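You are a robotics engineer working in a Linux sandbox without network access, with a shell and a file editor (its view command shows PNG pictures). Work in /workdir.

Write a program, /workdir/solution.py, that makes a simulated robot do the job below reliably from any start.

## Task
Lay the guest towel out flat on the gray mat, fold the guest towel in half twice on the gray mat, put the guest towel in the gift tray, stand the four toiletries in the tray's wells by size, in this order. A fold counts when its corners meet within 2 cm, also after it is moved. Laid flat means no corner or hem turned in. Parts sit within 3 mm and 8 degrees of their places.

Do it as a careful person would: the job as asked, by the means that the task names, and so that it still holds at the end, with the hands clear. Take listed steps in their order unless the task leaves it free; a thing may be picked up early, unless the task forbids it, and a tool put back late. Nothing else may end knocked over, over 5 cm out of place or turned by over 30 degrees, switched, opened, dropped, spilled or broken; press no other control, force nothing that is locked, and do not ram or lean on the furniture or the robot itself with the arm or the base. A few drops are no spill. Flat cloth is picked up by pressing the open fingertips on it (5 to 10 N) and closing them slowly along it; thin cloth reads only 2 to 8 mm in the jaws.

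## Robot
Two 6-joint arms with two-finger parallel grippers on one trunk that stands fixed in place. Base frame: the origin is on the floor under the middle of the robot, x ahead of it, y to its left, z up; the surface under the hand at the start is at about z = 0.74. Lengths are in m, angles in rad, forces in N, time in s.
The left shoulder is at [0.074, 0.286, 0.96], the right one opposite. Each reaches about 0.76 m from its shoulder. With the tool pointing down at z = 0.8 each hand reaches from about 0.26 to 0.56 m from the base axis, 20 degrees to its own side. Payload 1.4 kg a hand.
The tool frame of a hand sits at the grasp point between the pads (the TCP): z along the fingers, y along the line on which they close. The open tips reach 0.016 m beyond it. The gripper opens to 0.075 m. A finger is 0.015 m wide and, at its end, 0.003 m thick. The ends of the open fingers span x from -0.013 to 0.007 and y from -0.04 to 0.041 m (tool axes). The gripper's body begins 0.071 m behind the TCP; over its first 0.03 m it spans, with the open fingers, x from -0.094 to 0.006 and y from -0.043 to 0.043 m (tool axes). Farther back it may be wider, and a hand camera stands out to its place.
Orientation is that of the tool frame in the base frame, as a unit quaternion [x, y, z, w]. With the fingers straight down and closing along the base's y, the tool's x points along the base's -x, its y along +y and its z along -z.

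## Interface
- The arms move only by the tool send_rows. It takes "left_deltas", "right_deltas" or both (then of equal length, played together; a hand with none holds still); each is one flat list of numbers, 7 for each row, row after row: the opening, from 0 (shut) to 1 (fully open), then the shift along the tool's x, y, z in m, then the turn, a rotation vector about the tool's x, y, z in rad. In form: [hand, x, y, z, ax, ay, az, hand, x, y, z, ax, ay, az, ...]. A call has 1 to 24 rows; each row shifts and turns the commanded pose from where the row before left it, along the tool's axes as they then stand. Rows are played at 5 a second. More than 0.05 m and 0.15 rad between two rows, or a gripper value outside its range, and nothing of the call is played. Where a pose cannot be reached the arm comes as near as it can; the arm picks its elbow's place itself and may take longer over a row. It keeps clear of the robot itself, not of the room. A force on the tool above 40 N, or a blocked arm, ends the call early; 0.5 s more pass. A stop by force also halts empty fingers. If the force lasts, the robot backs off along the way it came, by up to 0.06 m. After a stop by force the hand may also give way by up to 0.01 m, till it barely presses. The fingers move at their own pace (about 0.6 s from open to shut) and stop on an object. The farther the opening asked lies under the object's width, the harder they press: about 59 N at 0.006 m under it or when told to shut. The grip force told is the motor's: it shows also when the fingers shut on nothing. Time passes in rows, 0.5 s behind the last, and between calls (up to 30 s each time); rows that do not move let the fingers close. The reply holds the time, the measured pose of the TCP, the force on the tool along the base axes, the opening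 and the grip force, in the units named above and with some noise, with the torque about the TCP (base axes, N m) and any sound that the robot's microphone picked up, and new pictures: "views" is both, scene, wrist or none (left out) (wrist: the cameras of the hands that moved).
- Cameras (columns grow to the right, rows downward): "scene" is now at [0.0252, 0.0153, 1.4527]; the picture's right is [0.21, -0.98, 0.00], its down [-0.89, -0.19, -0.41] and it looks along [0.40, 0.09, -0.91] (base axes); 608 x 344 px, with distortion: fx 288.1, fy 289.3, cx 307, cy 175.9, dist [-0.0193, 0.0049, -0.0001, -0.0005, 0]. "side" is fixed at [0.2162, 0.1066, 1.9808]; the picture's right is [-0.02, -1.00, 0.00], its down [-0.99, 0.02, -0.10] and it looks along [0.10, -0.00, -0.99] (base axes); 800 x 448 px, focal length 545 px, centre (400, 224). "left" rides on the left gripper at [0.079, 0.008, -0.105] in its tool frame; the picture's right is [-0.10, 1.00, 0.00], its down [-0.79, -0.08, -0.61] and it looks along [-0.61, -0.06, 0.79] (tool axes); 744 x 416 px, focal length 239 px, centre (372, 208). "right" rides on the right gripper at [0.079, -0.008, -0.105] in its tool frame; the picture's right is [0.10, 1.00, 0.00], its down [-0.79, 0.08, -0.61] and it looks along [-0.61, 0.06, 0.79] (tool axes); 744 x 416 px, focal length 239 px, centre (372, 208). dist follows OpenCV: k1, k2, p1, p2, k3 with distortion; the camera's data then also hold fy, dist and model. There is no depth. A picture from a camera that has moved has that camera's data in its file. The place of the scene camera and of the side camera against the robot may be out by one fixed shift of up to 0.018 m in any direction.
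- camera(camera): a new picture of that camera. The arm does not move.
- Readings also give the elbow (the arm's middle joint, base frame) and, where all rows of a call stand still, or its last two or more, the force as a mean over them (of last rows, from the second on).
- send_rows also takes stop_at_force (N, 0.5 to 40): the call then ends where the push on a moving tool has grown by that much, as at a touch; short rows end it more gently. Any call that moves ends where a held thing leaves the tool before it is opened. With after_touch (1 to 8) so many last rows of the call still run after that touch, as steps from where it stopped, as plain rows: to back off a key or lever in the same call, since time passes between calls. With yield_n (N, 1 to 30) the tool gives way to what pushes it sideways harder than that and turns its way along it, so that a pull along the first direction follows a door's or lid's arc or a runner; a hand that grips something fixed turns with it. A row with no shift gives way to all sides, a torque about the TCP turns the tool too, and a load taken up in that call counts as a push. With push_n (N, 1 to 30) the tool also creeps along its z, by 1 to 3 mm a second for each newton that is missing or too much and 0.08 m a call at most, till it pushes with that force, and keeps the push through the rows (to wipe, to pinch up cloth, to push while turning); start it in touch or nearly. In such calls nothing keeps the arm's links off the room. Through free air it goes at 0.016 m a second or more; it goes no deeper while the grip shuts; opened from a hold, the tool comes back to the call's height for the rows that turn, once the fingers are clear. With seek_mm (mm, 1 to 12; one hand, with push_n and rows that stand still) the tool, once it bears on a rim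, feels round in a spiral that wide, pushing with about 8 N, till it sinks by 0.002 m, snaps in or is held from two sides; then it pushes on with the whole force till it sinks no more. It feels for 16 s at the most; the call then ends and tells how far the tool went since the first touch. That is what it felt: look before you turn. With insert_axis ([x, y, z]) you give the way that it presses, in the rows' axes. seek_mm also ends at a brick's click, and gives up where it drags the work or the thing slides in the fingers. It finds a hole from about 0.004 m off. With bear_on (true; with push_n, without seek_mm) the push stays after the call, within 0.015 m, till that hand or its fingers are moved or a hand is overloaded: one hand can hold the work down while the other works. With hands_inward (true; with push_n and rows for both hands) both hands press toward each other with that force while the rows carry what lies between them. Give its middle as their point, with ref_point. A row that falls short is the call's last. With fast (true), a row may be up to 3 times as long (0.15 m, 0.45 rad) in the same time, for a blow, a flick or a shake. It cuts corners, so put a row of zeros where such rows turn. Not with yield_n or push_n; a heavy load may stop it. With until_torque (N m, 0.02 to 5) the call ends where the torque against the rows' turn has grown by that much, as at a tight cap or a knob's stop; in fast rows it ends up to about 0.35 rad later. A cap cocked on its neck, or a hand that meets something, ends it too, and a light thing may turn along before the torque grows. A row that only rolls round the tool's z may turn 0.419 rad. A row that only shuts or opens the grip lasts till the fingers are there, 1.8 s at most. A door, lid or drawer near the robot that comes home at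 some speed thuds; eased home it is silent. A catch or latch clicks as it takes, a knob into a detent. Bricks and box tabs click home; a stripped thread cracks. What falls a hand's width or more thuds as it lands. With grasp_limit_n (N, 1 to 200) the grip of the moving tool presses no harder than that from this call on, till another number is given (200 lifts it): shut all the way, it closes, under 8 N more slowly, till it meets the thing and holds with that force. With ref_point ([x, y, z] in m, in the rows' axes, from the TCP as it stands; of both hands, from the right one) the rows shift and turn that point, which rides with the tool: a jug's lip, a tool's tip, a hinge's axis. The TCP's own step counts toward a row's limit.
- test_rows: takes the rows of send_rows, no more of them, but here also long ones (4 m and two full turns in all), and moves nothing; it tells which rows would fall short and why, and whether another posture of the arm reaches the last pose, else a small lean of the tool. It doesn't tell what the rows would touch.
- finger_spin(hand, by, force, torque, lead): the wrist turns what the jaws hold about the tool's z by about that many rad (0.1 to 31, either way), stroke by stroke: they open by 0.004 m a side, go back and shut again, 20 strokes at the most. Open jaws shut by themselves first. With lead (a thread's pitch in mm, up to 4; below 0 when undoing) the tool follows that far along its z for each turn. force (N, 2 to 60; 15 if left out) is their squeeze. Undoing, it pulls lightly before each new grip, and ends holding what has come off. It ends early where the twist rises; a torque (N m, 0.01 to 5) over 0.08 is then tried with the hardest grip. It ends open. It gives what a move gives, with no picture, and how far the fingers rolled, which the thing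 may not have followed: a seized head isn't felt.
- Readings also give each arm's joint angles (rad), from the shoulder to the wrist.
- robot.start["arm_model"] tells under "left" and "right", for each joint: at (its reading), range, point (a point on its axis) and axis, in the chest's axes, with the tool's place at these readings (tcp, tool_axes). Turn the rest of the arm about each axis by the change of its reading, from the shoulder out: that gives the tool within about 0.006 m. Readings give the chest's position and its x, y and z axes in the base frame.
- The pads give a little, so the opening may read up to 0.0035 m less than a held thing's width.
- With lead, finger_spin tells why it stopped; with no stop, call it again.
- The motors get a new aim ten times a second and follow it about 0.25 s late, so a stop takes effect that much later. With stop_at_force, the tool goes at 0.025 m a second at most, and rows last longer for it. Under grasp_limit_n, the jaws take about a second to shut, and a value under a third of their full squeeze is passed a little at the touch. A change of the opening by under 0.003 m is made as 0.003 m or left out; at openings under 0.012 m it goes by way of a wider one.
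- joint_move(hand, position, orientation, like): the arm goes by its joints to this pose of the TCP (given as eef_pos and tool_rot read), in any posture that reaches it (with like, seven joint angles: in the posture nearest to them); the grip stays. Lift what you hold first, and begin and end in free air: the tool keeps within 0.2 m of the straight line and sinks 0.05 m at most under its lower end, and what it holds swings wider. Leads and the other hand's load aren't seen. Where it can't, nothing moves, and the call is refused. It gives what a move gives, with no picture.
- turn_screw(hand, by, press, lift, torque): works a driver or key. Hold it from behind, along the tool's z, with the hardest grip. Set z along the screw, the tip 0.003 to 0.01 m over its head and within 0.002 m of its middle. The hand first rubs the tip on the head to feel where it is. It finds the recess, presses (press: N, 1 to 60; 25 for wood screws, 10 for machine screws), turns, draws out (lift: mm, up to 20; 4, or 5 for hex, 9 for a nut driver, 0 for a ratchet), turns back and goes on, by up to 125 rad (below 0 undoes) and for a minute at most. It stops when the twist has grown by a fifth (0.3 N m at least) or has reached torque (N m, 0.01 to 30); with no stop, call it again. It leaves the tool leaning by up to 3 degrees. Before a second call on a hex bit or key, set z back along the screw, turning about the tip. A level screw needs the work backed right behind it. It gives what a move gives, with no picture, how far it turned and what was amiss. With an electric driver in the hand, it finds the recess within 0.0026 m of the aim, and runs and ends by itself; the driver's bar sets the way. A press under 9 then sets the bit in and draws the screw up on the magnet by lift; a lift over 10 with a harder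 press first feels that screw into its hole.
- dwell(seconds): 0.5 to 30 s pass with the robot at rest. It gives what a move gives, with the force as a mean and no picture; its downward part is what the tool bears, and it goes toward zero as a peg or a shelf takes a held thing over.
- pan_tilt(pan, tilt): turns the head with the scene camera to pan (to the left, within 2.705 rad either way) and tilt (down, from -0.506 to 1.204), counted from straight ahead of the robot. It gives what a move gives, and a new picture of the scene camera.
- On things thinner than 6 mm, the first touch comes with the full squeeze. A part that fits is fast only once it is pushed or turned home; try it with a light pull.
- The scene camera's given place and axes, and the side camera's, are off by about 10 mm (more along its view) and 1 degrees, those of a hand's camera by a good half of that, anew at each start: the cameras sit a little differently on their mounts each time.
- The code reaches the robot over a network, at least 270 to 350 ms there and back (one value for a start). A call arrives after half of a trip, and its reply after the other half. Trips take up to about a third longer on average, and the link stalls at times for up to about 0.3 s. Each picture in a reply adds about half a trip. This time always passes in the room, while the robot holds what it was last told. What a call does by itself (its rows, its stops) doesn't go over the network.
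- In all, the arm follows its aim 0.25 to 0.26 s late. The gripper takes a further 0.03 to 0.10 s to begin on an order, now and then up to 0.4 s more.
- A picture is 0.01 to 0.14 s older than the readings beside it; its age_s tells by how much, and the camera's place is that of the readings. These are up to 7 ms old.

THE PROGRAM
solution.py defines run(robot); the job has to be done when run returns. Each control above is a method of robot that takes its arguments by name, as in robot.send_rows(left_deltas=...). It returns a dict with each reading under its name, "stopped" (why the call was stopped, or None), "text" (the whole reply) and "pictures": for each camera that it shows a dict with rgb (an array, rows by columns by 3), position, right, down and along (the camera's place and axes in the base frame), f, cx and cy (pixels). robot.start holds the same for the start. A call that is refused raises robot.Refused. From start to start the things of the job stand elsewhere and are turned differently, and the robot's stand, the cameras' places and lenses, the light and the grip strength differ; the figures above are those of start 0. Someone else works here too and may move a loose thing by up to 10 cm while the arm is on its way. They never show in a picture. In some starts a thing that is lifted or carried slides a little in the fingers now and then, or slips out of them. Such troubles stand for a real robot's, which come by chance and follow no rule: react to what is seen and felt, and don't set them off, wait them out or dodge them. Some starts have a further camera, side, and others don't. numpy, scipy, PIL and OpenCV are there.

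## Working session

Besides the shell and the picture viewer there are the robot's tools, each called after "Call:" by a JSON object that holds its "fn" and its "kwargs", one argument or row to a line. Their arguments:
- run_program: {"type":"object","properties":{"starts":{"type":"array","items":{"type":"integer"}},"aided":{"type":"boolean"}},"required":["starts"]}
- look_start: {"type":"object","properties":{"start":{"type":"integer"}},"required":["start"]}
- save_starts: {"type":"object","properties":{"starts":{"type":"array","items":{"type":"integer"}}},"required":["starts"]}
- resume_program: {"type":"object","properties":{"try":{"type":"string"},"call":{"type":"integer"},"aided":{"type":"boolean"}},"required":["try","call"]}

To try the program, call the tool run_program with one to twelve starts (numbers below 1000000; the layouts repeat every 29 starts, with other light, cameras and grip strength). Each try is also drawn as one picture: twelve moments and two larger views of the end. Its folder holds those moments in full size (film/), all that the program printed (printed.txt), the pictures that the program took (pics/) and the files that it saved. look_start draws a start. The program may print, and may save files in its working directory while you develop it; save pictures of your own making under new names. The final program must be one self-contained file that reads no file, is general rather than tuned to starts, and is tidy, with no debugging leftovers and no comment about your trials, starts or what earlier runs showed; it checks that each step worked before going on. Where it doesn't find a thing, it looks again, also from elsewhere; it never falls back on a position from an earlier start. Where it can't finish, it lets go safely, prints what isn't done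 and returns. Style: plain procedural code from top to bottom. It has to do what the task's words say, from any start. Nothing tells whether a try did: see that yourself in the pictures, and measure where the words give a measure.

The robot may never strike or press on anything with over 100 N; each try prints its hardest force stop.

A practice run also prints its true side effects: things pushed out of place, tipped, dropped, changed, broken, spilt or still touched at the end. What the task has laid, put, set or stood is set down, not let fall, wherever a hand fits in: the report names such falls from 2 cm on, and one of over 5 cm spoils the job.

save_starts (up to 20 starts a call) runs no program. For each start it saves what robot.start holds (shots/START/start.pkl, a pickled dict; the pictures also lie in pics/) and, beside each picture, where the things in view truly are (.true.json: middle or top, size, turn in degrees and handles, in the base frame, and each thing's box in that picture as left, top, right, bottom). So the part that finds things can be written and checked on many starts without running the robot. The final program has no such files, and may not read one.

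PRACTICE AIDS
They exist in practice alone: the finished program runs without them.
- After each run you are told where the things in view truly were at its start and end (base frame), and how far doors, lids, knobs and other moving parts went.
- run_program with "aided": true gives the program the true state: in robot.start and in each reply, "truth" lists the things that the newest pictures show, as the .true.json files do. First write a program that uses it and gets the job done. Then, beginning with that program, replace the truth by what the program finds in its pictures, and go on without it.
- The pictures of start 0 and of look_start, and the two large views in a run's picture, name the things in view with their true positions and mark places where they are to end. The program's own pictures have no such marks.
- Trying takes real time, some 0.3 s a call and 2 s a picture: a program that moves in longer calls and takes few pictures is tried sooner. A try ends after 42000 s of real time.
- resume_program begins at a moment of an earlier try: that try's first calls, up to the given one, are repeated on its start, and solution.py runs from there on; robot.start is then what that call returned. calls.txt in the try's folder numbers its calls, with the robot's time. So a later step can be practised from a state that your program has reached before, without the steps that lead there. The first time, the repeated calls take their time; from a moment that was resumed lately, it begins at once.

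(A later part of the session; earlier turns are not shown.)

```bash
cd /workdir; cat src/f_hand.py src/g_towel.py
```

```text
# ---------------------------------------------------------------- room for the hands

PLATE_EDGE, PLATE_TOP, PLATE_HALF = 0.16, 0.875, 0.45
SAFE, ROLL = 0.875, 1.95
EASES = np.stack(np.meshgrid([0, 0.12, -0.12, 0.25, -0.25, 0.45, -0.45, 0.7, -0.7], np.arange(-18, 19) * 0.08,
                             np.arange(-18, 19) * 0.08), -1).reshape(-1, 3)


def grip_axes(angles):
    """Tool axes from yaw, cant (the fingers lean along their closing line) and tilt (they lean toward the yaw)."""
    return Rotation.from_euler("ZXY", np.asarray(angles, float) * [1, 1, -1] + [0, 0, np.pi]).as_matrix()


def grip_angles(R):
    yaw, cant, rest = Rotation.from_matrix(R).as_euler("ZXY")
    return np.array([yaw, cant, wrap(np.pi - rest)])


def box_points(low, high, count):
    grid = np.stack(np.meshgrid(*[np.linspace(a, b, n) for a, b, n in zip(low, high, count)], indexing="ij"), -1)
    return grid[((grid == low) | (grid == high)).any(-1)]


def hand_points(hand, jaw):
    """Points on the fingers, the gripper's body, the camera and the wrist, in the tool frame."""
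    along = np.linspace(0.15, 1, 6)[:, None, None]
    base = box_points([-0.06, 0, -0.06], [0.013, 0.026, -0.06], (4, 2, 1))
    tip = np.column_stack([np.interp(base[:, 0], [-0.06, 0.013], [-0.007, 0.007]), base[:, 1] / 8, np.full(len(base), TIP)])
    finger = np.vstack([(tip + along * (base - tip)).reshape(-1, 3), [-0.09, 0.028, -0.06]]) + [0, jaw / 2, 0]
    camera = box_points([-0.012, -0.012, -0.018], [0.018, 0.012, 0.012], (2, 2, 2)) @ turn([0, 0.66, 0])
    camera = np.vstack([camera, np.outer([0.3, 0.6], [-0.09, 0, 0.02])]) + [0.088, 0.009 * SIDE[hand], -0.116]
    ring = at(ray(np.arange(8) * np.pi / 4) * 0.04, 0.0) + WRIST * [1, 1, 0]
    return np.vstack([finger, finger * [1, -1, 1], box_points([-0.097, -0.046, -0.105], [0.009, 0.046, -0.069], (5, 5, 2)),
                      camera, ring - UP * 0.13, ring - UP * 0.17, ring - UP * 0.21])


def clearance(points, without=()):
    """How far points are from the table, the robot's plate and all that stands on the table."""
    x, z = points[..., 0], points[..., 2]
    gap = np.minimum(z - MAT_TOP, np.maximum(x - PLATE_EDGE, np.maximum(z - PLATE_TOP, np.abs(points[..., 1]) - PLATE_HALF)))
    for name, (pose, half, rounding, top) in state["solids"].items():
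        low = z < top + 0.02
        if name not in without and low.any():
            beside = box_distance(in_frame(points[low], pose), half) - rounding - state["berth"] * (rounding > 0)
            gap[low] = np.minimum(gap[low], np.maximum(beside, z[low] - top))
    return gap


def shortfall(hand, tips, axes, jaw=0.0, without=()):
    """By how much fingertip poses miss the arm's reach or the room that the hand needs; zero where they don't."""
    places = tips - axes[..., 2] * TIP
    lack = np.maximum(1 - reach_margin(hand, places, axes) / 0.09, 0)
    tried = np.argsort(lack, kind="stable")[:np.clip((lack == 0).sum(), 12, 300)]
    points = hand_points(hand, jaw)
    room = clearance(places[tried, None] + points @ axes[tried].transpose(0, 2, 1), without)
    lack += 20
    lack[tried] += np.maximum(np.minimum(0.007, (TIP - points[:, 2]) * 0.1) - room, 0).max(-1) / 0.003 - 20
    return np.where(lack < 1e-9, 0.0, lack)


def cheapest(options, cost, lack_of):
    """The cheapest option that lacks nothing, and its cost; failing that, the nearest one, at a cost above 10."""
    best = None, np.inf
    for part in filter(len, np.split(np.argsort(cost), [1, 40, 300, 1200, 4000])):
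        lack = lack_of(options[part])
        price = np.where(lack > 0, 10 + lack + 0.1 * cost[part], cost[part])
        if price.min() < best[1]:
            best = options[part[price.argmin()]], price.min()
        if best[1] < 10:
            break
    return best


def eased(hand, tip, wish, jaw=0.0, without=()):
    """The angles nearest to the wished ones that reach and room allow at a fingertip place, and their cost."""
    yaw = bearing(hand, tip) + np.clip(wrap(wish[0] - bearing(hand, tip)), -ROLL, ROLL)
    options = np.array([yaw, wish[1], wish[2]]) + EASES
    cost = length(EASES * [1.2, 0.45, 1]) + 5 * (np.abs(options[:, 1]) > 1.45)
    return cheapest(options, cost, lambda angles: shortfall(hand, tip, grip_axes(angles), jaw, without))


def tip_step(tip, R, jaw=None, rows=1):
    return step(np.asarray(tip) - R[:, 2] * TIP, R, jaw, rows)


def air_step(hand, tip, wish, jaw=None, rows=1):
    angles = eased(hand, tip, wish, state["jaw"][hand] if jaw is None else jaw)[0]
    return tip_step(tip, grip_axes(angles), jaw, rows)


def aimed_tip(hand):
    p, R = state["aim"][hand]
    return p + R[:, 2] * TIP


def unwound(hand, tip, angles):
    """The angles with the yaw as the wrist has to turn to it."""
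    return np.array([bearing(hand, tip) + wrap(angles[0] - bearing(hand, tip)), angles[1], angles[2]])


def aimed_angles(hand):
    return unwound(hand, aimed_tip(hand), grip_angles(state["aim"][hand][1]))


def sweep(hand, start, end, count):
    """Evenly spaced places from one to another that keep round the arm's own base."""
    run = np.linspace(0, 1, count + 1)
    turned, out = (a + (b - a) * run for a, b in zip(*[(bearing(hand, p), length(p[:2] - arm_base(hand))) for p in (start, end)]))
    return at(arm_base(hand) + ray(turned) * out[:, None], start[2] + (end[2] - start[2]) * run)


def way(hand, tip, wish, jaw=None):
    """A path over everything on the table to a fingertip place."""
    start, first, last = aimed_tip(hand), aimed_angles(hand), unwound(hand, tip, wish)
    near = length(tip[:2] - start[:2]) < 0.04 and abs(last[0] - first[0]) < 0.3
    places = sweep(hand, *(at(p, max(p[2], 0 if near else SAFE)) for p in (start, tip)), 4)
    path = [air_step(hand, place, first + (last - first) * k / 4, jaw if k == 4 else None) for k, place in enumerate(places)]
    return path + [air_step(hand, tip, wish, jaw)]


def travel(goals, jaw=None, views=None):
    """Take hands to their goals (fingertip place and wished angles) by way of a safe height."""
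    rest = [step(rows=3 if views else 1)]
    there = move({h: way(h, np.asarray(tip, float), wish, jaw) + rest for h, (tip, wish) in goals.items()}, 0.09, views)
    for hand in goals:
        (p, R), (sent_p, sent_R) = reading(hand), state["sent"][hand]
        if length(p - sent_p) > 0.014 or length(turn_vector(R @ sent_R.T)) > 0.05:
            state["sent"][hand], state["aim"][hand] = (p, R), measured(hand)
    return there


def park(hands):
    """Take hands out of the way and of the head's view: together, and where that fails, one after the other."""
    for group in [hands] + [[hand] for hand in hands] * 2:
        away = [h for h in group if length(state["aim"][h][0] - PARK[h][0]) > 0.03]
        if away:
            travel({h: (PARK[h][0] - UP * TIP, grip_angles(PARK[h][1])) for h in away}, JAW)


def peek_pose(hand, eye, target):
    """The fingertip place and angles with which a hand's camera shows a target from a place, and their cost."""
    eye = at(eye, max(eye[2], (PLATE_TOP + 0.05) * (eye[0] < PLATE_EDGE + 0.06)))
    angles = np.stack(np.meshgrid(bearing(hand, eye) + np.linspace(-1.9, 1.9, 27), np.linspace(-0.9, 0.9, 7),
                                  np.linspace(-0.6, 1.0, 17)), -1).reshape(-1, 3)
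    axes = grip_axes(angles)
    sight = (target - eye) @ axes
    tips = eye - axes @ [0.079, 0.008 * SIDE[hand], -0.105 - TIP]
    ahead, aside = np.arctan2(-sight[:, 0], sight[:, 2]), np.abs(sight[:, 1] / length(sight))
    cost = 8 * np.maximum(np.abs(ahead - 0.5) - 0.28, 0) + 2 * aside ** 2 + 8 * ramp(ahead, 0.3, 0.45) * np.maximum(aside - 0.08, 0)
    cost += np.abs(angles - aimed_angles(hand) * [1, 0, 0]) @ [0.1, 0.5, 0.2]
    cost += 20 * (tips[:, 2] - np.abs(axes[:, 2, 1]) * JAW / 2 < target[2] + 0.028)
    best, price = cheapest(np.arange(len(cost)), cost, lambda k: shortfall(hand, tips[k], axes[k], JAW))
    return (tips[best], angles[best]), price

# ---------------------------------------------------------------- seeing the towel

LONG, SHORT, CLOTH_TOP = 0.376, 0.258, 0.745


def cloth(view):
    glare = (view["rgb"][..., 2] > 245) * (view["yellow"] < -0.04)
    return ramp(np.maximum(-view["yellow"], 2.6 * view["red"] * glare), 0.12, 0.22) * (view["red"] > -0.05) * ~view["hidden"]


def outline(view, centre, size, cell, z=CLOTH_TOP):
    """The rim of the largest patch of cloth around a place, anticlockwise, and which of its points are really seen."""
    grid = plan_grid(cell, centre - size, centre + size)
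    pixels = project(view, at(grid, z))
    mask = grown(grown(sample(cloth(view), pixels) > 0.5, 1), -1)
    rims = cv2.findContours(mask.astype(np.uint8), cv2.RETR_EXTERNAL, cv2.CHAIN_APPROX_NONE)[0]
    rim = max(rims, key=cv2.contourArea)[:, 0, ::-1] if rims else []
    if len(rim) * cell < 0.08:
        return None, None
    blind = sample(view["hidden"], pixels, 1.0) > 0
    blind[[0, -1]] = blind[:, [0, -1]] = True
    points, shown = grid[rim[:, 0], rim[:, 1]], ~grown(blind, 3)[rim[:, 0], rim[:, 1]]
    run = np.append(0, np.cumsum(length(np.roll(points, -1, 0) - points)))
    even = np.searchsorted(run, np.arange(0, run[-1], 0.002)) % len(points)
    points, shown = points[even], shown[even]
    return (points, shown) if area(points) > 0 else (points[::-1], shown[::-1])


def area(rim):
    return 0.5 * (left_of(rim) * np.roll(rim, -1, 0)).sum()


def bends(rim, span):
    """Which way an anticlockwise rim runs on and back from each of its points, and the angle within."""
    onward, back = unit(np.roll(rim, -span, 0) - rim), unit(np.roll(rim, span, 0) - rim)
    return onward, back, np.arctan2((left_of(onward) * back).sum(1), (onward * back).sum(1)) % (2 * np.pi)


def tips(rim, shown):
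    """The rim's pointed places: where, their angle, and which way the rim runs on from them and back."""
    span = min(16, len(rim) // 5)
    angle = bends(rim, span)[2]
    sharpest = (angle == ndimage.minimum_filter1d(angle, span, mode="wrap")) & (angle < 2.3) & shown
    found = []
    for k in np.nonzero(sharpest)[0]:
        around = np.roll(rim, span + 2 - k, 0)[:2 * span + 5]
        on, back = unit(around[-3:].mean(0) - around[span + 5:span + 8].mean(0)), unit(around[:3].mean(0) - around[span - 3:span].mean(0))
        nose = around[span - 3:span + 8]
        found.append(dict(at=nose[np.argmin(nose @ (on + back))], angle=angle[k], index=k, on=on, back=back))
    return found


def towel_outline(thick=0.004):
    """The rim of the towel, which lies so thick, and which of its points are really seen; looks from elsewhere if it has to."""
    for view in other_views():
        rim, shown = outline(view, state["mat"][:2], 0.6, 0.002, MAT_TOP + thick)
        if rim is not None:
            floor = ground(rim.mean(0))
            return (rim, shown) if floor == MAT_TOP else outline(view, state["mat"][:2], 0.6, 0.002, floor + thick)
    raise LookupError("the towel is not to be seen")


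def drift(view, rim, spot, size, z=CLOTH_TOP):
    """How far a hand camera sees the cloth around a spot shifted from this rim; None where they don't match."""
    near, shown = outline(view, spot, size + 0.03, 0.0015, z)
    near = [] if near is None else near[shown & (length(near - spot) < size)]
    if len(near) < 15:
        return None
    tree, shift = cKDTree(np.vstack([rim, (rim + np.roll(rim, 1, 0)) / 2])), np.zeros(2)
    for cell, blur in ((0.003, 0.005), (0.0005, 0.003)):
        shifts = shift + plan_grid(cell, [-6 * cell] * 2, [6.5 * cell] * 2).reshape(-1, 2)
        match = np.exp(-0.5 * (tree.query(near - shifts[:, None])[0] / blur) ** 2).mean(1)
        shift = shifts[np.argmax(match - (length(shifts) / 0.05) ** 2)]
    return shift if match.max() > 0.35 else None


def bow(rim, a, b):
    """How far the rim strays from the straight line between two of its points."""
    first, last = (np.argmin(length(rim - p)) for p in (a, b))
    between = np.roll(rim, -first, 0)[:(last - first) % len(rim) + 1]
    return np.abs((between - a) @ left_of(unit(b - a))).max()


def corners_of(rim):
    """Where the sides of a four-sided rim meet: near left, near right, far right, far left."""
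    angle = wrap(np.radians(cv2.minAreaRect(rim.astype(np.float32))[2]), np.pi / 2)
    corners = []
    for k in np.argmax(rim @ ray(angle + np.pi * np.array([0.75, 1.25, 1.75, 0.25])).T, 0):
        around = np.roll(rim, -k, 0)
        sides = [cv2.fitLine(part.astype(np.float32), cv2.DIST_L2, 0, 1e-4, 1e-4)[:, 0] for part in (around[7:35], around[-34:-6])]
        normals = np.array([left_of(side[:2]) for side in sides])
        square = abs(np.linalg.det(normals)) > 0.7
        corners.append(np.linalg.solve(normals, [n @ side[2:] for n, side in zip(normals, sides)]) if square else rim[k])
    return np.array(corners, float)


def unevenness(rim, shown, size):
    """How far the rim is from a rectangle of this size (ahead, sideways); 1 is the limit."""
    corners = corners_of(rim)
    after = np.roll(corners, -1, 0)
    sides = length(after - corners) - np.tile(size[::-1] - 0.007, 2)
    diagonals = length(corners[:2] - corners[2:]) - length(size - 0.007)
    cut = cKDTree(rim).query(corners)[0]
    bows = [bow(rim, a, b) for a, b in zip(corners, after)]
    return np.array([np.abs(sides).max() / 0.015, np.abs(diagonals).max() / 0.018, cut.max() / 0.0088, max(bows) / 0.016, 2.0 * (~shown).any()])


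def corner_near(view, guess, ahead, outward, z):
    """Where a hand camera sees the corner that points ahead and outward, near a guess; None if it doesn't."""
    rim, shown = outline(view, guess, 0.09, 0.0015, z)
    if rim is None or not shown.any():
        return None
    a, b = ((rim[shown] - guess) @ np.column_stack([ahead, outward])).T
    tip = np.argmax(a + 0.6 * b)
    hem = a[(np.abs(b - b[tip] + 0.025) < 0.017) & (np.abs(a - a[tip]) < 0.012)]
    side = b[(np.abs(a - a[tip] + 0.017) < 0.01) & (np.abs(b - b[tip]) < 0.01)]
    return guess + ahead * np.median(hem) + outward * np.median(side) if min(len(hem), len(side)) > 3 else None


def edge_near(view, guess, ahead, outward, z):
    """Like corner_near, for a corner that is hidden: by the hem that runs up to it."""
    rim, shown = outline(view, guess - outward * 0.04, 0.09, 0.0015, z)
    a, b = ((rim[shown] - guess) @ np.column_stack([ahead, outward])).T if rim is not None else np.zeros((2, 0))
    on = (np.abs(a) < 0.035) & (np.abs(b + 0.047) < 0.035)
    if on.sum() < 12:
        return None
    a, b = a[on], b[on]
    slope = ((a - a.mean()) * (b - b.mean())).sum() / (((b - b.mean()) ** 2).sum() + 0.002)
    return guess + ahead * np.median(a - slope * b)


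def packet_pose(rim, expected):
    """The middle and heading of a four-sided rim, the heading nearest to an expected one, and half its length and width."""
    angle = expected + wrap(np.radians(cv2.minAreaRect(rim.astype(np.float32))[2]) - expected, np.pi / 2)
    low, high = np.percentile(in_frame(rim, np.array([0.0, 0.0, angle])), [2, 98], axis=0)
    return np.append(from_frame((low + high) / 2, np.array([0.0, 0.0, angle])), angle), (high - low) / 2


def steps_along(light):
    """How sharply a picture changes from row to row, along the straight piece that shows it best."""
    v, u = np.meshgrid(np.arange(-14, 15), np.arange(-14, 15))
    found = []
    for slope in np.linspace(-0.6, 0.6, 11):
        across, along = u * np.cos(slope) + v * np.sin(slope), v * np.cos(slope) - u * np.sin(slope)
        odd = across * np.exp(-0.5 * (across / 1.2) ** 2 - 0.5 * (along / 6) ** 2)
        found.append(np.abs(cv2.filter2D(light, -1, (2 * odd / np.abs(odd).sum()).astype(np.float32))))
    return np.max(found, 0)


def corner_stack(view, guess, axes, z):
    """The top layer's corner and those that stick out from under it, along two outward axes, and how smooth the top is.

    None if the picture doesn't show them."""
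    cell = 0.00075
    grid = plan_grid(cell, (-0.085, -0.085), (0.04, 0.04))
    pixels = project(view, at(guess + grid @ axes, z))
    on, blind = grown(grown(sample(cloth(view), pixels) > 0.5, 2), -2), sample(view["hidden"], pixels, 1.0) > 0
    if blind[length(grid + 0.008) < 0.02].any() or on.mean() < 0.15:
        return None
    light = sample(view["light"], pixels)
    steps = steps_along(light), steps_along(light.T.copy()).T
    strength = np.maximum(*steps)
    limit = max(0.012, 3 * np.percentile(strength[on], 25))
    labels = ndimage.label(grown(on & (strength < limit), -1))[0]
    top = labels == 1 + np.bincount(labels[(grid < -0.025).all(-1)], minlength=2)[1:].argmax()
    i, j = np.unravel_index(np.argmax(np.where(top, grid.sum(-1), -1)), top.shape)
    runs = steps[0][i:, max(j - 4, 0):j + 1].mean(1), steps[1][max(i - 4, 0):i + 1, j:].mean(0)
    corner = grid[i, j] + cell * np.array([np.argmax((run > limit) & (run >= np.roll(run, -1))) for run in runs])
    inner = (np.abs(grid - corner + 0.028) < 0.02).all(-1) & ~grown(blind, 8)
    rim = max(cv2.findContours(grown(grown(on, -1), 1).astype(np.uint8), cv2.RETR_EXTERNAL, cv2.CHAIN_APPROX_NONE)[0], key=len)
    rim = grid[rim[:, 0, 1], rim[:, 0, 0]]
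    rim = rim if area(rim) > 0 else rim[::-1]
    onward, back, angle = bends(rim, 7)
    sharp = (angle == ndimage.minimum_filter1d(angle, 7, mode="wrap")) & (angle < 2.15) & ((onward + back).max(1) < 0.2)
    outer = np.vstack([rim[sharp & (rim > -0.045).all(1)], rim[np.argmax(rim.sum(1))]])
    return np.vstack([corner + [0.0012, 0.0], outer - 0.001]), top[inner].sum() / max(inner.sum(), 300)


def widest(points):
    return length(points[:, None] - points).max()


def peek_at_stack(corner, axes, z):
    """Look down on stacked corners with a hand's camera; returns what corner_stack tells, or None."""
    middle, options = corner - 0.01 * axes.sum(0), []
    for hand in [h for h in HANDS if length(middle - arm_base(h)) < 0.68]:
        for extra, eye in ((0.0, (0.02, 0.02, 0.16)), (0.5, (0.02, 0.02, 0.19)), (0.6, (-0.01, 0.03, 0.17)), (0.6, (0.03, -0.01, 0.17))):
            goal, cost = peek_pose(hand, at(middle + eye[:2] @ axes, z + eye[2]), at(middle, z))
            options.append((cost + extra + 2 * length(middle - arm_base(hand)) + 0.3 * (hand == "right"), hand, goal))
    for cost, hand, goal in sorted(options, key=lambda option: option[0])[:4]:
        park([other for other in HANDS if other != hand])
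        if cost < 12 and travel({hand: goal}, JAW, "wrist"):
            found = corner_stack(seen(hand), corner, axes, z)
            dev_stack(found, corner, axes, cost)
            if found:
                return found
    return None
```

```bash
cd /workdir; sed -n 1,300p src/h_cloth.py
```

```text
# ---------------------------------------------------------------- gripping cloth

DEPTH, INSET, LAYER = 0.026, 0.02, 0.0036
DICE = np.random.default_rng(0)
TURNS = np.stack(np.meshgrid(np.linspace(-1, 1, 9), np.arange(-18, 19) * 0.05, [0, 0.2, 0.45]), -1).reshape(-1, 3)


def clamp(edge_at, inward, side, depth=DEPTH, layers=1, play=0.3, floor=MAT_TOP):
    """A grip on an edge: one fingertip pins the cloth, on this side of the yaw, and the other scoops the edge up."""
    rise = LAYER * layers
    return dict(spot=edge_at + inward * depth, inward=inward, side=side, depth=depth, layers=layers, rise=rise, floor=floor,
                yaw=heading(inward) - side * np.pi / 2, tilt=0.0, play=play, kind="clamp", jaw=min(depth + 0.01 + 0.6 * rise, JAW))


def landing(edge_at, inward, side, depth=DEPTH, layers=1, floor=MAT_TOP, play=0.3):
    """A grip as it sets its edge down: only the pinning fingertip touches."""
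    return {**clamp(edge_at, inward, side, depth, layers, play, floor), "kind": "landing"}


def nip(outer, inward, side, jaw, floor):
    """A grip on all four layers from above: both fingertips draw them up into a ridge."""
    return {**clamp(outer, inward, side, jaw / 2, 4, 0.1, floor), "kind": "nip", "jaw": jaw}


def clamp_pose(grip, jaw, yaw, tilt, lean):
    """The fingertips' middle and the hand's angles when a grip has closed to this opening."""
    jaw = jaw * (grip["kind"] != "nip")
    cant = {"clamp": np.arcsin(grip["rise"] / max(jaw, 0.008 + 1.1 * grip["rise"])), "landing": -0.12, "nip": 0.0}[grip["kind"]] - lean
    place = grip["spot"] - grip["side"] * left_of(ray(yaw)) * jaw * np.cos(cant)[..., None] / 2
    height = grip["floor"] + grip["rise"] - jaw * np.sin(cant) / 2 + 0.005 * np.abs(np.sin(tilt))
    return at(place, height), np.stack([yaw, grip["side"] * cant, tilt], -1)


def clamp_step(grip, jaw, shift, rows=1):
    tip, angles = clamp_pose(grip, max(jaw, 0.004 + grip["rise"]), *grip["turn"])
    return tip_step(tip + shift, grip_axes(angles), jaw, rows)


def fit_turn(hand, grip):
    """Choose the yaw, tilt and lean that reach and room allow for a grip; returns their cost."""
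    def lack_of(turns):
        lack = 0.0
        for jaw in (grip["jaw"], 0.004 + grip["rise"]):
            tip, angles = clamp_pose(grip, jaw, *turns.T)
            axes = grip_axes(angles)
            pressed = tip - axes[..., 2] * TIP - UP * 0.006
            lack = lack + shortfall(hand, tip, axes, jaw) + np.maximum(0.5 - reach_margin(hand, pressed, axes) / 0.09, 0)
        return lack
    allowed = ((TURNS[:, 2] == 0) | (grip["kind"] == "landing")) & (np.abs(TURNS[:, 1]) < (0.31 if grip["layers"] > 2 else 1))
    changes = TURNS[allowed] * [grip["play"], 1, 1] - [0, grip["tilt"], 0]
    options = changes + [grip["yaw"], grip["tilt"], 0]
    grip["turn"], cost = cheapest(options, length(changes * [2, 1, 0.8]), lack_of)
    return cost


def holding(hand, least=0.0008):
    return state["jaw"][hand] == 0 and grip_width(hand) > least


def press(hand, force, rows):
    """Let the fingertips sink till they bear on what is under them."""
    down = {"insert_axis": (-state["aim"][hand][1][2]).tolist()} if abs(aimed_angles(hand)[2]) > 0.15 else {}
    move({hand: [step(rows=rows)]}, push_n=force, **down)
    for _ in range(4):
        if state["reply"][hand + "_ft_force"][2] < 5:
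            move({hand: [step(state["aim"][hand][0] - UP * 0.003), step(rows=2)]})


def lift_off(hand):
    move({hand: [step(state["aim"][hand][0] + UP * 0.02, rows=2), air_step(hand, aimed_tip(hand) + UP * 0.07, aimed_angles(hand), rows=2)]})


def slide(spot, shift, spin=0.0):
    """Press on the cloth with the open fingertips and push it along, turning it about them; returns whether they got there."""
    options, level = [], ground(spot) + 0.004
    for hand in HANDS:
        wish = np.array([(bearing(hand, spot) + bearing(hand, spot + shift) - spin) / 2, 0.0, 0.0])
        angles, cost = eased(hand, at(spot, level), wish, JAW)
        last, more = eased(hand, at(spot + shift, level), angles + [spin, 0, 0], JAW)
        options.append((cost + more + 3 * (abs(angles[1]) + abs(last[1])) + length(spot - arm_base(hand)), hand, angles, last))
    cost, hand, angles, last = min(options, key=lambda option: option[0])
    log("slide", hand, round(cost, 2), spot, shift, spin, angles, last)
    park([other for other in HANDS if other != hand])
    if cost > 16 or not travel({hand: (at(spot, level + 0.055), angles)}, JAW):
        return False
    press(hand, 6.5, 20)
    there = move({hand: [tip_step(aimed_tip(hand) + at(shift, 0.0), grip_axes(last)), step(rows=2)]}, 0.012, push_n=6.5)
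    lift_off(hand)
    return there


def take(grips, rim, squeeze=200):
    """Grip the cloth where it lies as the rim tells, scooping deeper with each try; returns whether the hands hold it."""
    park([h for h in HANDS if h not in grips and not holding(h)])
    for least in (0.0022, 0.0016, 0.0012):
        if max(fit_turn(h, grip) for h, grip in grips.items()) > 14:
            return False
        poses = {h: clamp_pose(grip, grip["jaw"], *grip["turn"]) for h, grip in grips.items()}
        if not travel({h: (tip + UP * 0.06, angles) for h, (tip, angles) in poses.items()}, JAW, "wrist"):
            return False
        shifts, over, closing = {}, {}, {}
        for hand, grip in grips.items():
            stack = grip["floor"] + grip["rise"] - ground(grip["spot"])
            shifts[hand] = drift(seen(hand), rim, grip["spot"], 0.06 + 4 * stack, grip["floor"] + grip["rise"])
            log("drift", hand, shifts[hand], grip["turn"], grip["spot"])
            if shifts[hand] is None or fit_turn(hand, {**grip, "spot": grip["spot"] + shifts[hand]}) > 16:
                return False
            over[hand] = clamp_step(grip, grip["jaw"], at(shifts[hand], 0.007 + 0.65 * stack), 3)
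        if not move({h: [leg] for h, leg in over.items()}):
            return False
        settle({h: leg[:2] for h, leg in over.items()}, 0.002, 2)
        for hand, grip in grips.items():
            press(hand, grip.get("force", 6.5), 8 + int((grip["floor"] + grip["rise"] - ground(grip["spot"])) / 0.004))
            tip, angles = poses[hand]
            log("down", hand, fingertip(hand) - tip - at(shifts[hand], 0.0), grip_angles(measured(hand)[1]), state["reply"][hand + "_ft_force"])
            sunk = aimed_tip(hand) - tip + at(-0.008 * ray(angles[0]) * np.sin(angles[2]), 0.001 - 0.002 * ramp(length(tip[:2] - arm_base(hand)), 0.22, 0.32))
            closing[hand] = [clamp_step(grip, jaw, sunk) for jaw in np.arange(grip["jaw"], 0.0085 + grip["rise"], -0.004)]
            closing[hand] += [clamp_step(grip, 0.0, sunk + UP * 0.0003 * k) for k in range(4)]
        if grip["kind"] == "nip":
            move({hand: [step(jaw=0.026, rows=8)]}, push_n=8.0, grasp_limit_n=200)
            move({hand: [step(jaw=0.0, rows=3), step(rows=3)]}, views=DEV_VIEWS, grasp_limit_n=squeeze)
        else:
            move({h: legs[:-4] for h, legs in closing.items()}, grasp_limit_n=200)
            move({h: legs[-4:] for h, legs in closing.items()}, views=DEV_VIEWS, grasp_limit_n=squeeze)
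        for hand, grip in grips.items():
            if state["jaw"][hand] > 0 or state["reply"][hand + "_finger_force"] < min(25, 0.6 * squeeze):
                move({hand: [step(jaw=0.0), step(rows=2)]})
                log("squeeze", state["reply"][hand + "_finger_force"])
            log("closed", hand, fingertip(hand) - clamp_pose(grip, 0.004 + grip["rise"], *grip["turn"])[0] - at(shifts[hand], 0.0), grip_width(hand), state["reply"][hand + "_ft_force"])
            if holding(hand, least):
                grip["spot"] = grip["spot"] + shifts[hand]
            else:
                move({hand: [step(jaw=grip["jaw"], rows=4)]})
                grip["rise"] += 0.0018
        grips = {h: grip for h, grip in grips.items() if not holding(h)}
        if not grips:
            return True
    return False


def carry(tracks, speed=0.035, views=None):
    """Lead gripping hands along their tracks (fingertip place and wished angles); returns whether they still hold."""
    paths, before = {h: [] for h in tracks}, {h: (aimed_tip(h), aimed_angles(h)) for h in tracks}
    for stops in zip(*tracks.values()):
        after = {h: (tip, unwound(h, tip, wish)) for h, (tip, wish) in zip(tracks, stops)}
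        count = 1 + int(max(length(after[h][0] - before[h][0]) for h in tracks) / (2.01 * speed + 0.02))
        for hand in tracks:
            paths[hand] += [air_step(hand, *(a + (b - a) * k / count for a, b in zip(before[hand], after[hand])))
                            for k in range(1, count + 1)]
        before = after
    return move(paths, speed, views) and all(holding(h) for h in tracks)


def hover(grip, back, height, cant):
    """A track's stop over a grip's place, so far toward the cloth's body, with the fingers leaning that way."""
    yaw, tilt, lean = grip["turn"]
    return at(grip["spot"] + grip["inward"] * back, grip["floor"] + height), (yaw, grip["side"] * (cant - 1.5 * lean), tilt)


def laying(grip, hang, drag):
    """The track that brushes hanging cloth down, so that it lies flat behind its edge when that has come to a grip's place."""
    stops = [(hang + drag + 0.01, hang + 0.04, 0.15), (hang + drag - 0.025, hang, 0.25),
             (hang + drag - 0.08, hang - 0.045, 0.3), (0.025, 0.028 + grip["rise"], 0.3)]
    return [hover(grip, *stop) for stop in stops]


def steady_tilt(hand, grip, track_of):
    """Give a grip the tilt that also serves the track that goes with it; returns what the two cost."""
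    fit_turn(hand, grip)
    grip["tilt"] = grip["turn"][1]
    for tip, (yaw, cant, _) in track_of(grip):
        grip["tilt"] = eased(hand, tip, (yaw, cant, grip["tilt"]), 0.008)[0][2]
    cost = fit_turn(hand, grip)
    return cost + 0.5 * abs(grip["turn"][1]) + max(eased(hand, tip, wish, 0.008)[1] for tip, wish in track_of(grip))


def poise(grips, height=0.012):
    """Bring the held edges to rest so high over their places, in the posture in which they are set down."""
    over = {h: clamp_step(grip, 0.0, UP * height, 2) for h, grip in grips.items()}
    move({h: [leg] for h, leg in over.items()})
    settle({h: leg[:2] for h, leg in over.items()})


def set_down(grips, height=0.012, brush=0.0):
    """From their poise: pin the held edges, let them unroll, brush over them so far, and lift the hands off."""
    paths = {}
    for hand, grip in grips.items():
        (aim_p, aim_R), (p, R, _, _) = state["aim"][hand], clamp_step(grip, 0.0, UP * height)
        log("set", hand, measured(hand)[0] - p, grip["spot"], grip["turn"])
        off, twist = aim_p - p - UP * 0.002, aim_R @ R.T
        legs = [clamp_step(grip, 0.0, off, 4)]
        legs += [clamp_step(grip, jaw, off) for jaw in np.linspace(0.008 + grip["rise"], grip["jaw"], 8)]
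        legs += [clamp_step(grip, grip["jaw"], off + UP * z, 2) for z in (0.0, V["brush"])]
        tip, angles = clamp_pose(grip, grip["jaw"], *grip["turn"])
        tip = tip + off - at(grip["inward"] * brush, 0.0)
        paths[hand] = [step(p, twist @ R, jaw, rows) for p, R, jaw, rows in legs]
        paths[hand] += [air_step(hand, tip + UP * z, angles, grip["jaw"], rows) for z, rows in ((V["brush"], 1 + int(brush / 0.01)), (0.04, 2), (0.07, 2))]
    move(paths)


def way_out(end, slope):
    """How far fingers that rise at a slope have to go back till the edge that they held has slid off."""
    return (end["depth"] + 0.028) / np.hypot(1, slope)


def slip_out(hand, end, drop, slope, widen):
    """Lower the slanted fingers so far, raise the upper one, and draw them out from under the edge that they hold."""
    p, R = state["aim"][hand]
    log("slip", fingertip(hand) - at(end["spot"], end["floor"]), grip_angles(measured(hand)[1]), grip_width(hand))
    jaw, loose = grip_width(hand) + widen, p - UP * drop + R[:, 1] * np.sign(R[2, 1]) * widen / 2
    move({hand: [step(p - UP * drop, rows=3), step(loose, jaw=jaw, rows=3), step(rows=2)]}, views=DEV_VIEWS)
    tw("opened")
    p = loose + at(-end["inward"], slope) * way_out(end, slope)
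    move({hand: [step(p, rows=9), air_step(hand, p + R[:, 2] * TIP + UP * 0.05, aimed_angles(hand) * [1, 0.5, 1], jaw + 0.02, 3)]})


def stroke(hand, start, end, height):
    """Draw the trailing fingertips from one place to another, just above the cloth, which pushes humps out of it."""
    lying = landing(end, unit(start - end), 1 if np.cos(heading(end - start) + np.pi / 2 - bearing(hand, end)) > 0 else -1, 0.0)
    lying["turn"] = np.array([lying["yaw"], 0.0, 0.0])
    run = length(start - end)
    if travel({hand: hover(lying, run, height + 0.035, 0.3)}, 0.008):
        over = air_step(hand, *hover(lying, run, height + 0.008, 0.3), rows=3)
        move({hand: [over]})
        settle({hand: over[:2]})
        move({hand: [air_step(hand, *hover(lying, back, height, 0.3), rows=2) for back in np.linspace(run, 0, 5)]})
        log("stroked", fingertip(hand)[2] - MAT_TOP)
        move({hand: [air_step(hand, *hover(lying, 0.0, height + 0.05, 0.15))]})


def feel(spots, closing, level):
    """The heights at which shut fingertips, which close along a heading, come to bear at these places; none if they are out of reach."""
    options = []
    for hand in HANDS:
        angles, cost = eased(hand, at(spots[0], level), (bearing(hand, spots[0]) + wrap(closing + np.pi / 2 - bearing(hand, spots[0]), np.pi), 0.0, 0.0))
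        options.append((cost + length(spots[0] - arm_base(hand)), hand, angles))
    cost, hand, angles = min(options, key=lambda option: option[0])
    park([other for other in HANDS if other != hand])
    heights = []
    if cost < 10 and travel({hand: (at(spots[0], level + 0.04), angles)}, 0.0):
        for spot in spots:
            over = tip_step(at(spot, level + 0.017), grip_axes(angles), rows=2)
            move({hand: [over, step()]})
            settle({hand: over[:2]}, 0.002, 1)
            press(hand, 6.5, 14)
            heights.append(fingertip(hand)[2])
            log("felt", hand, fingertip(hand), spot, angles, state["reply"][hand + "_ft_force"])
            move({hand: [tip_step(at(aimed_tip(hand), level + 0.025), grip_axes(angles), rows=2)]})
        move({hand: [step(state["aim"][hand][0] + UP * 0.03, jaw=0.03, rows=2)]})
    return heights


def open_hands(hands):
    for hand in hands:
        if state["jaw"][hand] == 0:
            move({hand: [air_step(hand, aimed_tip(hand) + UP * z, aimed_angles(hand), 0.04, 3) for z in (0.0, 0.06)]})


def let_go():
    """Trail whatever cloth the hands hold down onto the mat, and open them."""
    held = [h for h in HANDS if holding(h) and aimed_tip(h)[2] > 0.82]
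    open_hands([h for h in HANDS if h not in held])
    if held:
        park([h for h in HANDS if h not in held])
        first = {"left": 0.15 if len(held) > 1 else -0.03, "right": -0.15 if len(held) > 1 else -0.08}
        carry({h: [(at(from_frame(stop, state["place"]), z), aimed_angles(h) * [1, 0, 0])
                   for stop, z in (([0.14, first[h]], 0.95), ([0.02, SIDE[h] * 0.15], 0.77))] for h in held})
        open_hands(held)


# ---------------------------------------------------------------- laying the towel flat

def room_around(points):
    """How far these places on the mat are from all that stands on it."""
    return np.min([box_distance(in_frame(points, pose), half) - rounding for pose, half, rounding, _ in state["solids"].values()], 0)


def work_place():
    """Where the flat towel lies best for both hands: the middle of its near hem, and the heading across it."""
    mat, options = state["mat"], []
    near, edges = max(0.014 - MAT[0], 0.255 - mat[0]), box_points([0, -LONG / 2, 0], [SHORT, LONG / 2, 0], (9, 9, 1))[:, :2]
    places = np.array([np.append(from_frame([near, v], mat), mat[2]) for v in np.arange(-0.15, MAT[1] - LONG / 2 - 0.02, 0.01)])
    rooms = np.array([room_around(from_frame(edges, place)).min() for place in places])
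    for k in np.nonzero(rooms >= min(0.025, rooms.max()))[0][:8]:
        place = places[k]
        grip = clamp(from_frame([0.0, INSET - LONG / 2], place), ray(place[2]), -1)
        far = turned_over(grip, from_frame([SHORT / 2 + 0.022, -LONG / 2], place), -left_of(ray(mat[2])), INSET + 0.01, DEPTH)
        cost = fit_turn("right", grip) + fit_turn("right", far)
        cost += fit_turn("left", clamp(from_frame([0.09, -LONG / 2], place), left_of(ray(mat[2])), 1, 0.035, 2, 0.15))
        options.append(cost - 8 * min(rooms[k], 0.045) + 2 * place[1])
    log("place", np.round(options, 2))
    return places[rooms >= min(0.025, rooms.max())][np.argmin(options)]


def depths(rim, cell=0.015):
    """Places on the cloth, and how far within its rim they lie."""
    spots = plan_grid(cell, rim.min(0), rim.max(0)).reshape(-1, 2)
    within = np.array([cv2.pointPolygonTest(rim.astype(np.float32), spot, True) for spot in spots.astype(np.float32).tolist()])
    return spots[within > 0], within[within > 0]
```

```bash
cd /workdir; sed -n 300,600p src/h_cloth.py
```

```text
    return spots[within > 0], within[within > 0]


def fetch(rim):
    """Take the towel by a ridge in its middle, lift it clear of everything and hold it over the work place."""
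    spots, within = depths(rim)
    walls = clearance(at(spots, FLOOR + 0.009))
    options = []
    for spot in spots[np.argsort(-np.minimum(within, 0.035) - 2 * np.minimum(np.where(walls < 0.009, walls - 0.04, 0), 0) + 0.1 * length(spots - rim.mean(0)))[:6]]:
        for hand in HANDS:
            for inward in ray(bearing(hand, spot) + np.array([0.5, 0.25, 0.75]) * np.pi):
                grip = nip(spot - inward * 0.025, inward, 1, 0.05, ground(spot))
                options.append((fit_turn(hand, grip) + length(spot - arm_base(hand)) + DICE.random(), hand, grip))
    _, hand, grip = min(options, key=lambda option: option[0])
    log("fetch", _, hand, grip["spot"])
    if take({hand: grip}, rim) and grip_width(hand) < 0.024:
        top, yaw = from_frame([0.14, -0.06], state["place"]), aimed_angles(hand)[0]
        stops = (grip["spot"], 0.08), (grip["spot"], 0.25), (0.8 * grip["spot"] + 0.2 * top, 0.38), (top, 0.38)
        carry({hand: [(at(xy, MAT_TOP + z), (yaw, 0.0, 3.2 * max(z - 0.11, 0))) for xy, z in stops]}, 0.03)


def corner_clamp(tip, onward, side, inset=INSET, depth=DEPTH):
    """A grip on the hem that runs on from a tip, or on the one that runs back from it."""
    along = tip["on"] if onward else tip["back"]
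    grip = clamp(tip["at"] + along * inset, left_of(along) * (1 if onward else -1), side, depth, play=0.45)
    return {**grip, "inset": inset, "corner": tip["at"], "onward": onward}


def free_corner(rim, shown, away, chance):
    """A grip for the left hand on what looks most like a free corner, far from a place; chance varies the choice."""
    options = []
    for tip in tips(rim, shown):
        looks = 0.8 * abs(tip["angle"] - 1.57) - 8 * length(tip["at"] - away) + 3 * tip["at"][0] + chance * DICE.random()
        for side in (1, -1):
            grip = corner_clamp(tip, False, side)
            options.append((looks + 0.3 * fit_turn("left", grip) + 0.3 * (side > 0), grip))
    cost, grip = min(options, key=lambda option: option[0], default=(np.inf, None))
    return grip if cost < 1.5 + chance else None


def anchor_for(middle):
    """Where a swung corner is best put down: well away from the heap, on its near right, and handy for the right hand."""
    place = state["place"]
    spots = from_frame(plan_grid(0.015, (0.0, -LONG / 2 - 0.06), (0.11, 0.0)).reshape(-1, 2), place)
    far, room = length(spots - middle), room_around(spots)
    cost = 6 * np.abs(spots[:, 0] - middle[0] + 0.09) + 30 * np.maximum(0.295 - far, 0) + 1.5 * np.maximum(far - 0.32, 0)
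    cost += 15 * np.maximum(0.045 - room, 0) + 10 * (room < 0.025) + 6 * np.maximum(length(spots - arm_base("right")) - 0.54, 0)
    best = np.argsort(cost)[:8]
    cost = cost[best] + [0.6 * fit_turn("right", clamp(spot + [0.0, INSET], ray(place[2]), -1)) for spot in spots[best]]
    return np.append(spots[best[cost.argmin()]], place[2] + 0.2)


def swing(grip, middle, low):
    """Open the heap by the held corner, which ends within the right hand's reach; returns where, or None.

    Low, the corner peels the heap open over its far side; otherwise the towel is hung up and trailed out."""
    top = from_frame([0.13, LONG / 2 + 0.07], state["place"])
    anchor = anchor_for(middle if low else top)
    end = landing(from_frame([INSET, 0.0], anchor), left_of(ray(anchor[2])), -grip["side"] if low else 1, play=0.9)
    log("anchor", anchor, anchor[:2] - middle, fit_turn("left", end), end["turn"])
    start, first, last = aimed_tip("left")[:2], aimed_angles("left")[0], unwound("left", end["spot"], end["turn"])[0]
    if low:
        out, over = middle[0] + 0.09, min(anchor[1], middle[1] - 0.28)
        stops = [((start + [out, start[1] - 0.03]) / 2, 0.075), ([out, start[1] - 0.04], 0.1), ([out - 0.01, (start[1] + over) / 2 - 0.03], 0.1),
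                 ([out - 0.04, over], 0.1), (from_frame([0.05, -0.005], anchor), 0.08)]
        yaws = np.linspace(first, last, 6)
    else:
        stops = [(start + (top - start) * run, z) for run, z in ((0.2, 0.14), (0.5, 0.26), (0.8, 0.37))] + [(top, 0.46)] * 6
        stops += [(top + (end["spot"] - top) * run, z) for run, z in ((0.06, 0.405), (0.26, 0.305), (0.55, 0.18), (0.85, 0.07))]
        yaws = [first, (first + bearing("left", start)) / 2] + [bearing("left", xy) for xy, _ in stops[1:-1]] + [last]
    track = [(at(xy, CLOTH_TOP + z), (yaw, 0.0, 3.2 * max(z - 0.11, 0))) for (xy, z), yaw in zip([(start, 0.035)] + stops, yaws)]
    if not carry({"left": track + [hover(end, 0.01, 0.025, 0.2)]}, 0.03):
        return None
    move({"left": [clamp_step(end, 0.0, UP * 0.012, 3)]})
    set_down({"left": end})
    return anchor[:2]


def hem_pairs(rim, shown, corner):
    """Pairs of the rim's tips, in the rim's order, each with a doubt that they end a long hem.

    Where a corner is known to lie, its hems may still be gathered into pleats."""
    found, pairs = tips(rim, shown), []

    def run(a, b):
        return (b["index"] - a["index"]) % len(rim) * 0.002

    def short_hem(a, b):
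        square = max(a["angle"], b["angle"]) < 1.95
        return square and 0.2 < length(b["at"] - a["at"]) < SHORT + 0.01 and 0.225 < run(a, b) < SHORT + 0.028 and bow(rim, a["at"], b["at"]) < 0.03
    for a in found:
        for b in found:
            chord = b["at"] - a["at"]
            known = corner is not None and min(length(tip["at"] - corner) for tip in (a, b)) < 0.07
            if 0.13 < length(chord) < LONG + 0.07 and run(a, b) < 0.5 and (known or not short_hem(a, b)):
                beside = any(short_hem(c, a) or short_hem(b, c) for c in found)
                doubt = 4 * sum(max(tip["angle"] - 1.85, 0) for tip in (a, b)) - 0.7 * beside + (-0.5 if known else 0.9 * (corner is not None))
                doubt += (3 if known else 6 if beside else 20) * max(0.3 - run(a, b), 0)
                doubt += 12 * max(run(a, b) - 0.41, 0) + 15 * max(length(chord) - LONG, 0)
                aligned = a["on"] @ unit(chord), -b["back"] @ unit(chord)
                doubt += 4 * (1 - max(aligned))
                doubt += sum(4 * max(2.1 - c["angle"], 0) for c in found if 0 < run(a, c) < run(a, b))
                bulge = ((a["at"] - np.roll(rim, -a["index"], 0)[:int(run(a, b) / 0.002)]) @ left_of(unit(chord))).max()
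                crossing = min(aligned) > 0.96 and max(a["angle"], b["angle"]) < 1.9 and 0.315 < length(chord) < LONG + 0.01
                pairs.append((min(doubt + 25 * max(bulge - 0.05, 0), 0.6 if crossing else np.inf), a, b))
    return pairs


def hem_grips(rim, a, b, near, inset, doubled):
    """Grips for both hands on the hem between two tips; on doubled cloth they take the top layer alone."""
    clean = bow(rim, a["at"], b["at"]) < 0.025 and length(a["at"] - b["at"]) > LONG - 0.04
    grips = {}
    for hand, tip in (("right", b if near else a), ("left", a if near else b)):
        wide = clean and not doubled and (tip["angle"] < 1.62 or hand == "right")
        grips[hand] = corner_clamp(tip, tip is a, -1 if near else 1, inset if wide else INSET, 0.034 if doubled else DEPTH)
        if doubled:
            grips[hand].update(rise=V["thin"], floor=MAT_TOP + 2 * LAYER - V["thin"])
    return grips


def helpful_shift(rim, grips):
    """A shift of the towel that brings grips within the hands' reach and room, or None."""
    shifts = np.array([[0, 5], [0, -5], [-5, 0], [4, 0], [-4, 6], [-4, -6], [4, 6], [0, 10], [0, -10], [-9, 0], [-7, 9], [-7, -9]]) / 100
    for shift in shifts:
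        if room_around(rim + shift).min() > min(room_around(rim).min(), 0.03) - 0.002 and (rim + shift)[:, 0].min() > 0.2:
            if all(fit_turn(h, {**grip, "spot": grip["spot"] + 0.8 * shift}) < 5 for h, grip in grips.items()):
                return shift
    return None


def long_hem(rim, shown, corner, far_doubt, inset, doubled):
    """Grips for both hands on what looks like the corners of a long hem, or None, and the shift that the towel needs for them.

    A far doubt below zero doubts near hems."""
    pairs = [(doubt + max(far_doubt * np.sign(b["at"][1] - a["at"][1]), 0), a, b) for doubt, a, b in hem_pairs(rim, shown, corner)]
    beyond = []
    for doubt, a, b in sorted((pair for pair in pairs if pair[0] < max(1.5, far_doubt - 0.5)), key=lambda pair: pair[0])[:4]:
        run = unit(b["at"] - a["at"])[1]
        for near in [run < 0] + [run >= 0] * int(abs(run) < 0.45):
            grips = hem_grips(rim, a, b, near, inset, doubled)
            cost = sum(fit_turn(h, grip) for h, grip in grips.items())
            log("pair", true_pair(a["at"], b["at"]), round(doubt, 2), round(cost, 2), length(a["at"] - b["at"]), [g["inset"] for g in grips.values()], a["angle"], b["angle"])
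            if cost < 10:
                return grips, None
            beyond.append(grips)
    for grips in beyond[:2]:
        shift = helpful_shift(rim, grips)
        if shift is not None:
            return grips, shift
    return None, None


def draw_along(rim, shift):
    """Shift a crumpled towel by its leading side, so that the rest follows."""
    spots, within = depths(rim)
    offsets = spots - rim.mean(0)
    slide(spots[np.argmax(offsets @ unit(shift) - 0.5 * np.abs(offsets @ left_of(unit(shift))) + 4 * np.minimum(within, 0.035)
                          - 2 * np.maximum(0.27 - spots[:, 0] - min(shift[0], 0), 0) + 2 * np.minimum(room_around(spots + shift), 0.06))], shift)


def take_anew(hand, grips):
    """Find a corner that has shifted in the hand's own picture, and grip it there."""
    grip = grips[hand]
    if not travel({hand: (at(grip["spot"], 0.82), grip["turn"] * [1, 0, 0] + [0, 0, grip["turn"][1]])}, JAW, "wrist"):
        return False
    rim, shown = outline(seen(hand), grip["corner"], 0.11, 0.002)
    near = [] if rim is None else [tip for tip in tips(rim, shown) if length(tip["at"] - grip["corner"]) < 0.06]
    log("anew", hand, len(near))
    if near:
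        grips[hand] = corner_clamp(min(near, key=lambda tip: tip["angle"]), grip["onward"], grip["side"], grip["inset"])
    return bool(near) and take({hand: grips[hand]}, rim)


def take_both(grips, rim):
    """Grip a hem with both hands; where its ends lie close, the left one first draws its end out of the right one's way."""
    def taken(hands):
        return take({h: grips[h] for h in hands}, rim) or all(holding(h) or take_anew(h, grips) for h in hands)
    apart = grips["left"]["spot"] - grips["right"]["spot"]
    if length(apart) > 0.25:
        return taken(HANDS)
    if not taken(["left"]):
        return False
    tip, angles = aimed_tip("left"), aimed_angles("left") * [1, 0, 1]
    aside = tip[:2] + unit(unit(apart) + [0, 1]) * (0.27 - length(apart))
    return carry({"left": [(tip + UP * 0.025, angles), (at(aside, 0.79), angles)]}, 0.03) and taken(["right"])


def spread(held):
    """With a long hem in both hands: hang the towel, draw the hem taut, and lay the towel down toward the robot."""
    place, hang, lifts = state["place"], SHORT - DEPTH, {}
    sideways = {h: SIDE[h] * (LONG / 2 - grip["inset"] - 0.001) for h, grip in held.items()}
    for hand, grip in held.items():
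        start, first = aimed_tip(hand), aimed_angles(hand) * [1, 0, 1]
        top, wish = from_frame([0.1, sideways[hand] - SIDE[hand] * 0.018], place), np.array([place[2] + np.pi / 2, 0, first[2]])
        lifts[hand] = [(at(start[:2] + (top - start[:2]) * run - grip["inward"] * back, max(MAT_TOP + z, start[2])), first + (wish - first) * run)
                       for run, back, z in ((0.0, 0.01, 0.025), (0.4, 0.035, 0.07), (0.8, 0.02, 0.18), (1, 0.0, 0.29), (1, 0.0, 0.29))]
    if not carry(lifts, 0.035, DEV_SCENE):
        return False
    sideways = {h: sideways[h] - SIDE[h] * 0.018 for h in HANDS}
    for stage in range(7):
        if stage:
            sideways = {h: sideways[h] + (SIDE[h] * 0.009 if stage < 3 else 0.018 * (h == "left")) for h in HANDS}
            move({h: [air_step(h, at(from_frame([0.1, sideways[h]], place), lift[-1][0][2]), lift[-1][1], rows=2), step()]
                  for h, lift in lifts.items()})
        lacking = sideways["left"] - sideways["right"] - length(fingertip("left") - fingertip("right"))
        log("stretch", stage, lacking)
        if lacking > (0.014 if stage < 2 else 0.008) or not all(holding(h) for h in HANDS):
            sideways = {h: sideways[h] - SIDE[h] * max(lacking / 2 - 0.003, 0) for h in HANDS}
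            break
    tw("hung1")
    grips = {h: landing(from_frame([0.0, sideways[h]], place), ray(place[2]), -1) for h in HANDS}
    for drag in (0.05, 0.035, 0.02, 0.005):
        costs = [steady_tilt(h, grip, lambda grip: laying(grip, hang, drag)) for h, grip in grips.items()]
        if max(costs) < 10:
            break
    log("spread", lacking, drag, costs, [g["turn"] for g in grips.values()])
    tracks = {h: laying(grip, hang, drag) for h, grip in grips.items()}
    if not carry({h: track[:1] * 4 + track[1:] for h, track in tracks.items()}, 0.028):
        return False
    poise(grips)
    set_down(grips)
    return True


def lay_flat(lies):
    """Open the towel out until it lies flat at the work place; returns its rim, or None. It lies "heaped", "doubled" or "anyhow"."""
    best, spreads, stalled, swings, shifts, misses, corner = 0.0, 0, 0, 0, 0, 0, None
    for attempt in range(45):
        rim, shown = towel_outline()
        tw("look")
        uneven, opened, middle = unevenness(rim, shown, np.array([SHORT, LONG])), area(rim) / (LONG * SHORT), rim.mean(0)
        astray = np.abs(in_frame(middle, state["place"]) - [SHORT / 2, 0]).max()
        log("uneven", uneven, opened, lies, spreads, stalled, round(astray, 3))
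        if uneven.max() < 1 and astray < 0.04 and box_distance(in_frame(rim, state["mat"]), MAT).max() < 0.002:
            return rim
        if spent() > 1:
            break
        if misses > 2 or (room_around(rim) < -0.005).mean() > 0.35:
            fetch(rim)
            let_go()
            lies, misses, corner = "anyhow", 0, None
            continue
        if lies == "heaped" and not attempt:
            anchor = anchor_for(middle)[:2]
            crowded = max(0.3 - length(anchor - middle), 0) + max(0.055 - room_around(anchor), 0)
            if crowded > 0.02:
                slide(middle, ray(state["place"][2] + np.pi / 2) * min(crowded + 0.01, 0.09))
                continue
        if opened > best + 0.03:
            best, stalled = opened, 0
        doubled = lies == "doubled" and opened < 0.62 and not swings
        if doubled:
            far_doubt = 2.0 if spreads else -2.0
        elif not spreads:
            far_doubt = 3.0 if lies == "heaped" and swings == 1 else 0.3
        else:
            far_doubt = -0.8 if stalled % 2 or opened < 0.6 and not stalled else 0.5
        promising = opened > 0.42 and stalled < 2 + doubled + 3 * ramp(opened, 0.6, 0.9) and (swings or lies != "heaped" or opened > 0.68)
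        grips, shift = long_hem(rim, shown, corner, far_doubt, 0.045 + 0.02 * (stalled > 1), doubled) if promising else (None, None)
        if shift is not None and shifts < 2:
            draw_along(rim, shift)
            shifts, corner = shifts + 1, None if corner is None else corner + shift
            continue
        if grips and shift is None:
            done = take_both(grips, rim) and spread(grips)
            spreads, stalled, corner = spreads + done, stalled + 1, None if done or stalled else corner
            if not done and holding("left") and not holding("right") and aimed_tip("left")[2] > 0.82:
                log("LOST")
                open_hands(["right"])
                park(["right"])
                corner = swing(grips["left"], middle, False)
                best, spreads, swings = 0.0, 0, swings + 1
        else:
            grip = free_corner(rim, shown, middle if corner is None else corner, 0.7 * (attempt > 1))
            corner = swing(grip, middle, lies == "heaped" and not swings) if grip and take({"left": grip}, rim) else None
            done = corner is not None
            best, spreads, swings = 0.0, 0, swings + done
        shifts, misses = 0, 0 if done else misses + 1
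        if not done:
            log("MISS")
            let_go()
    return None
```

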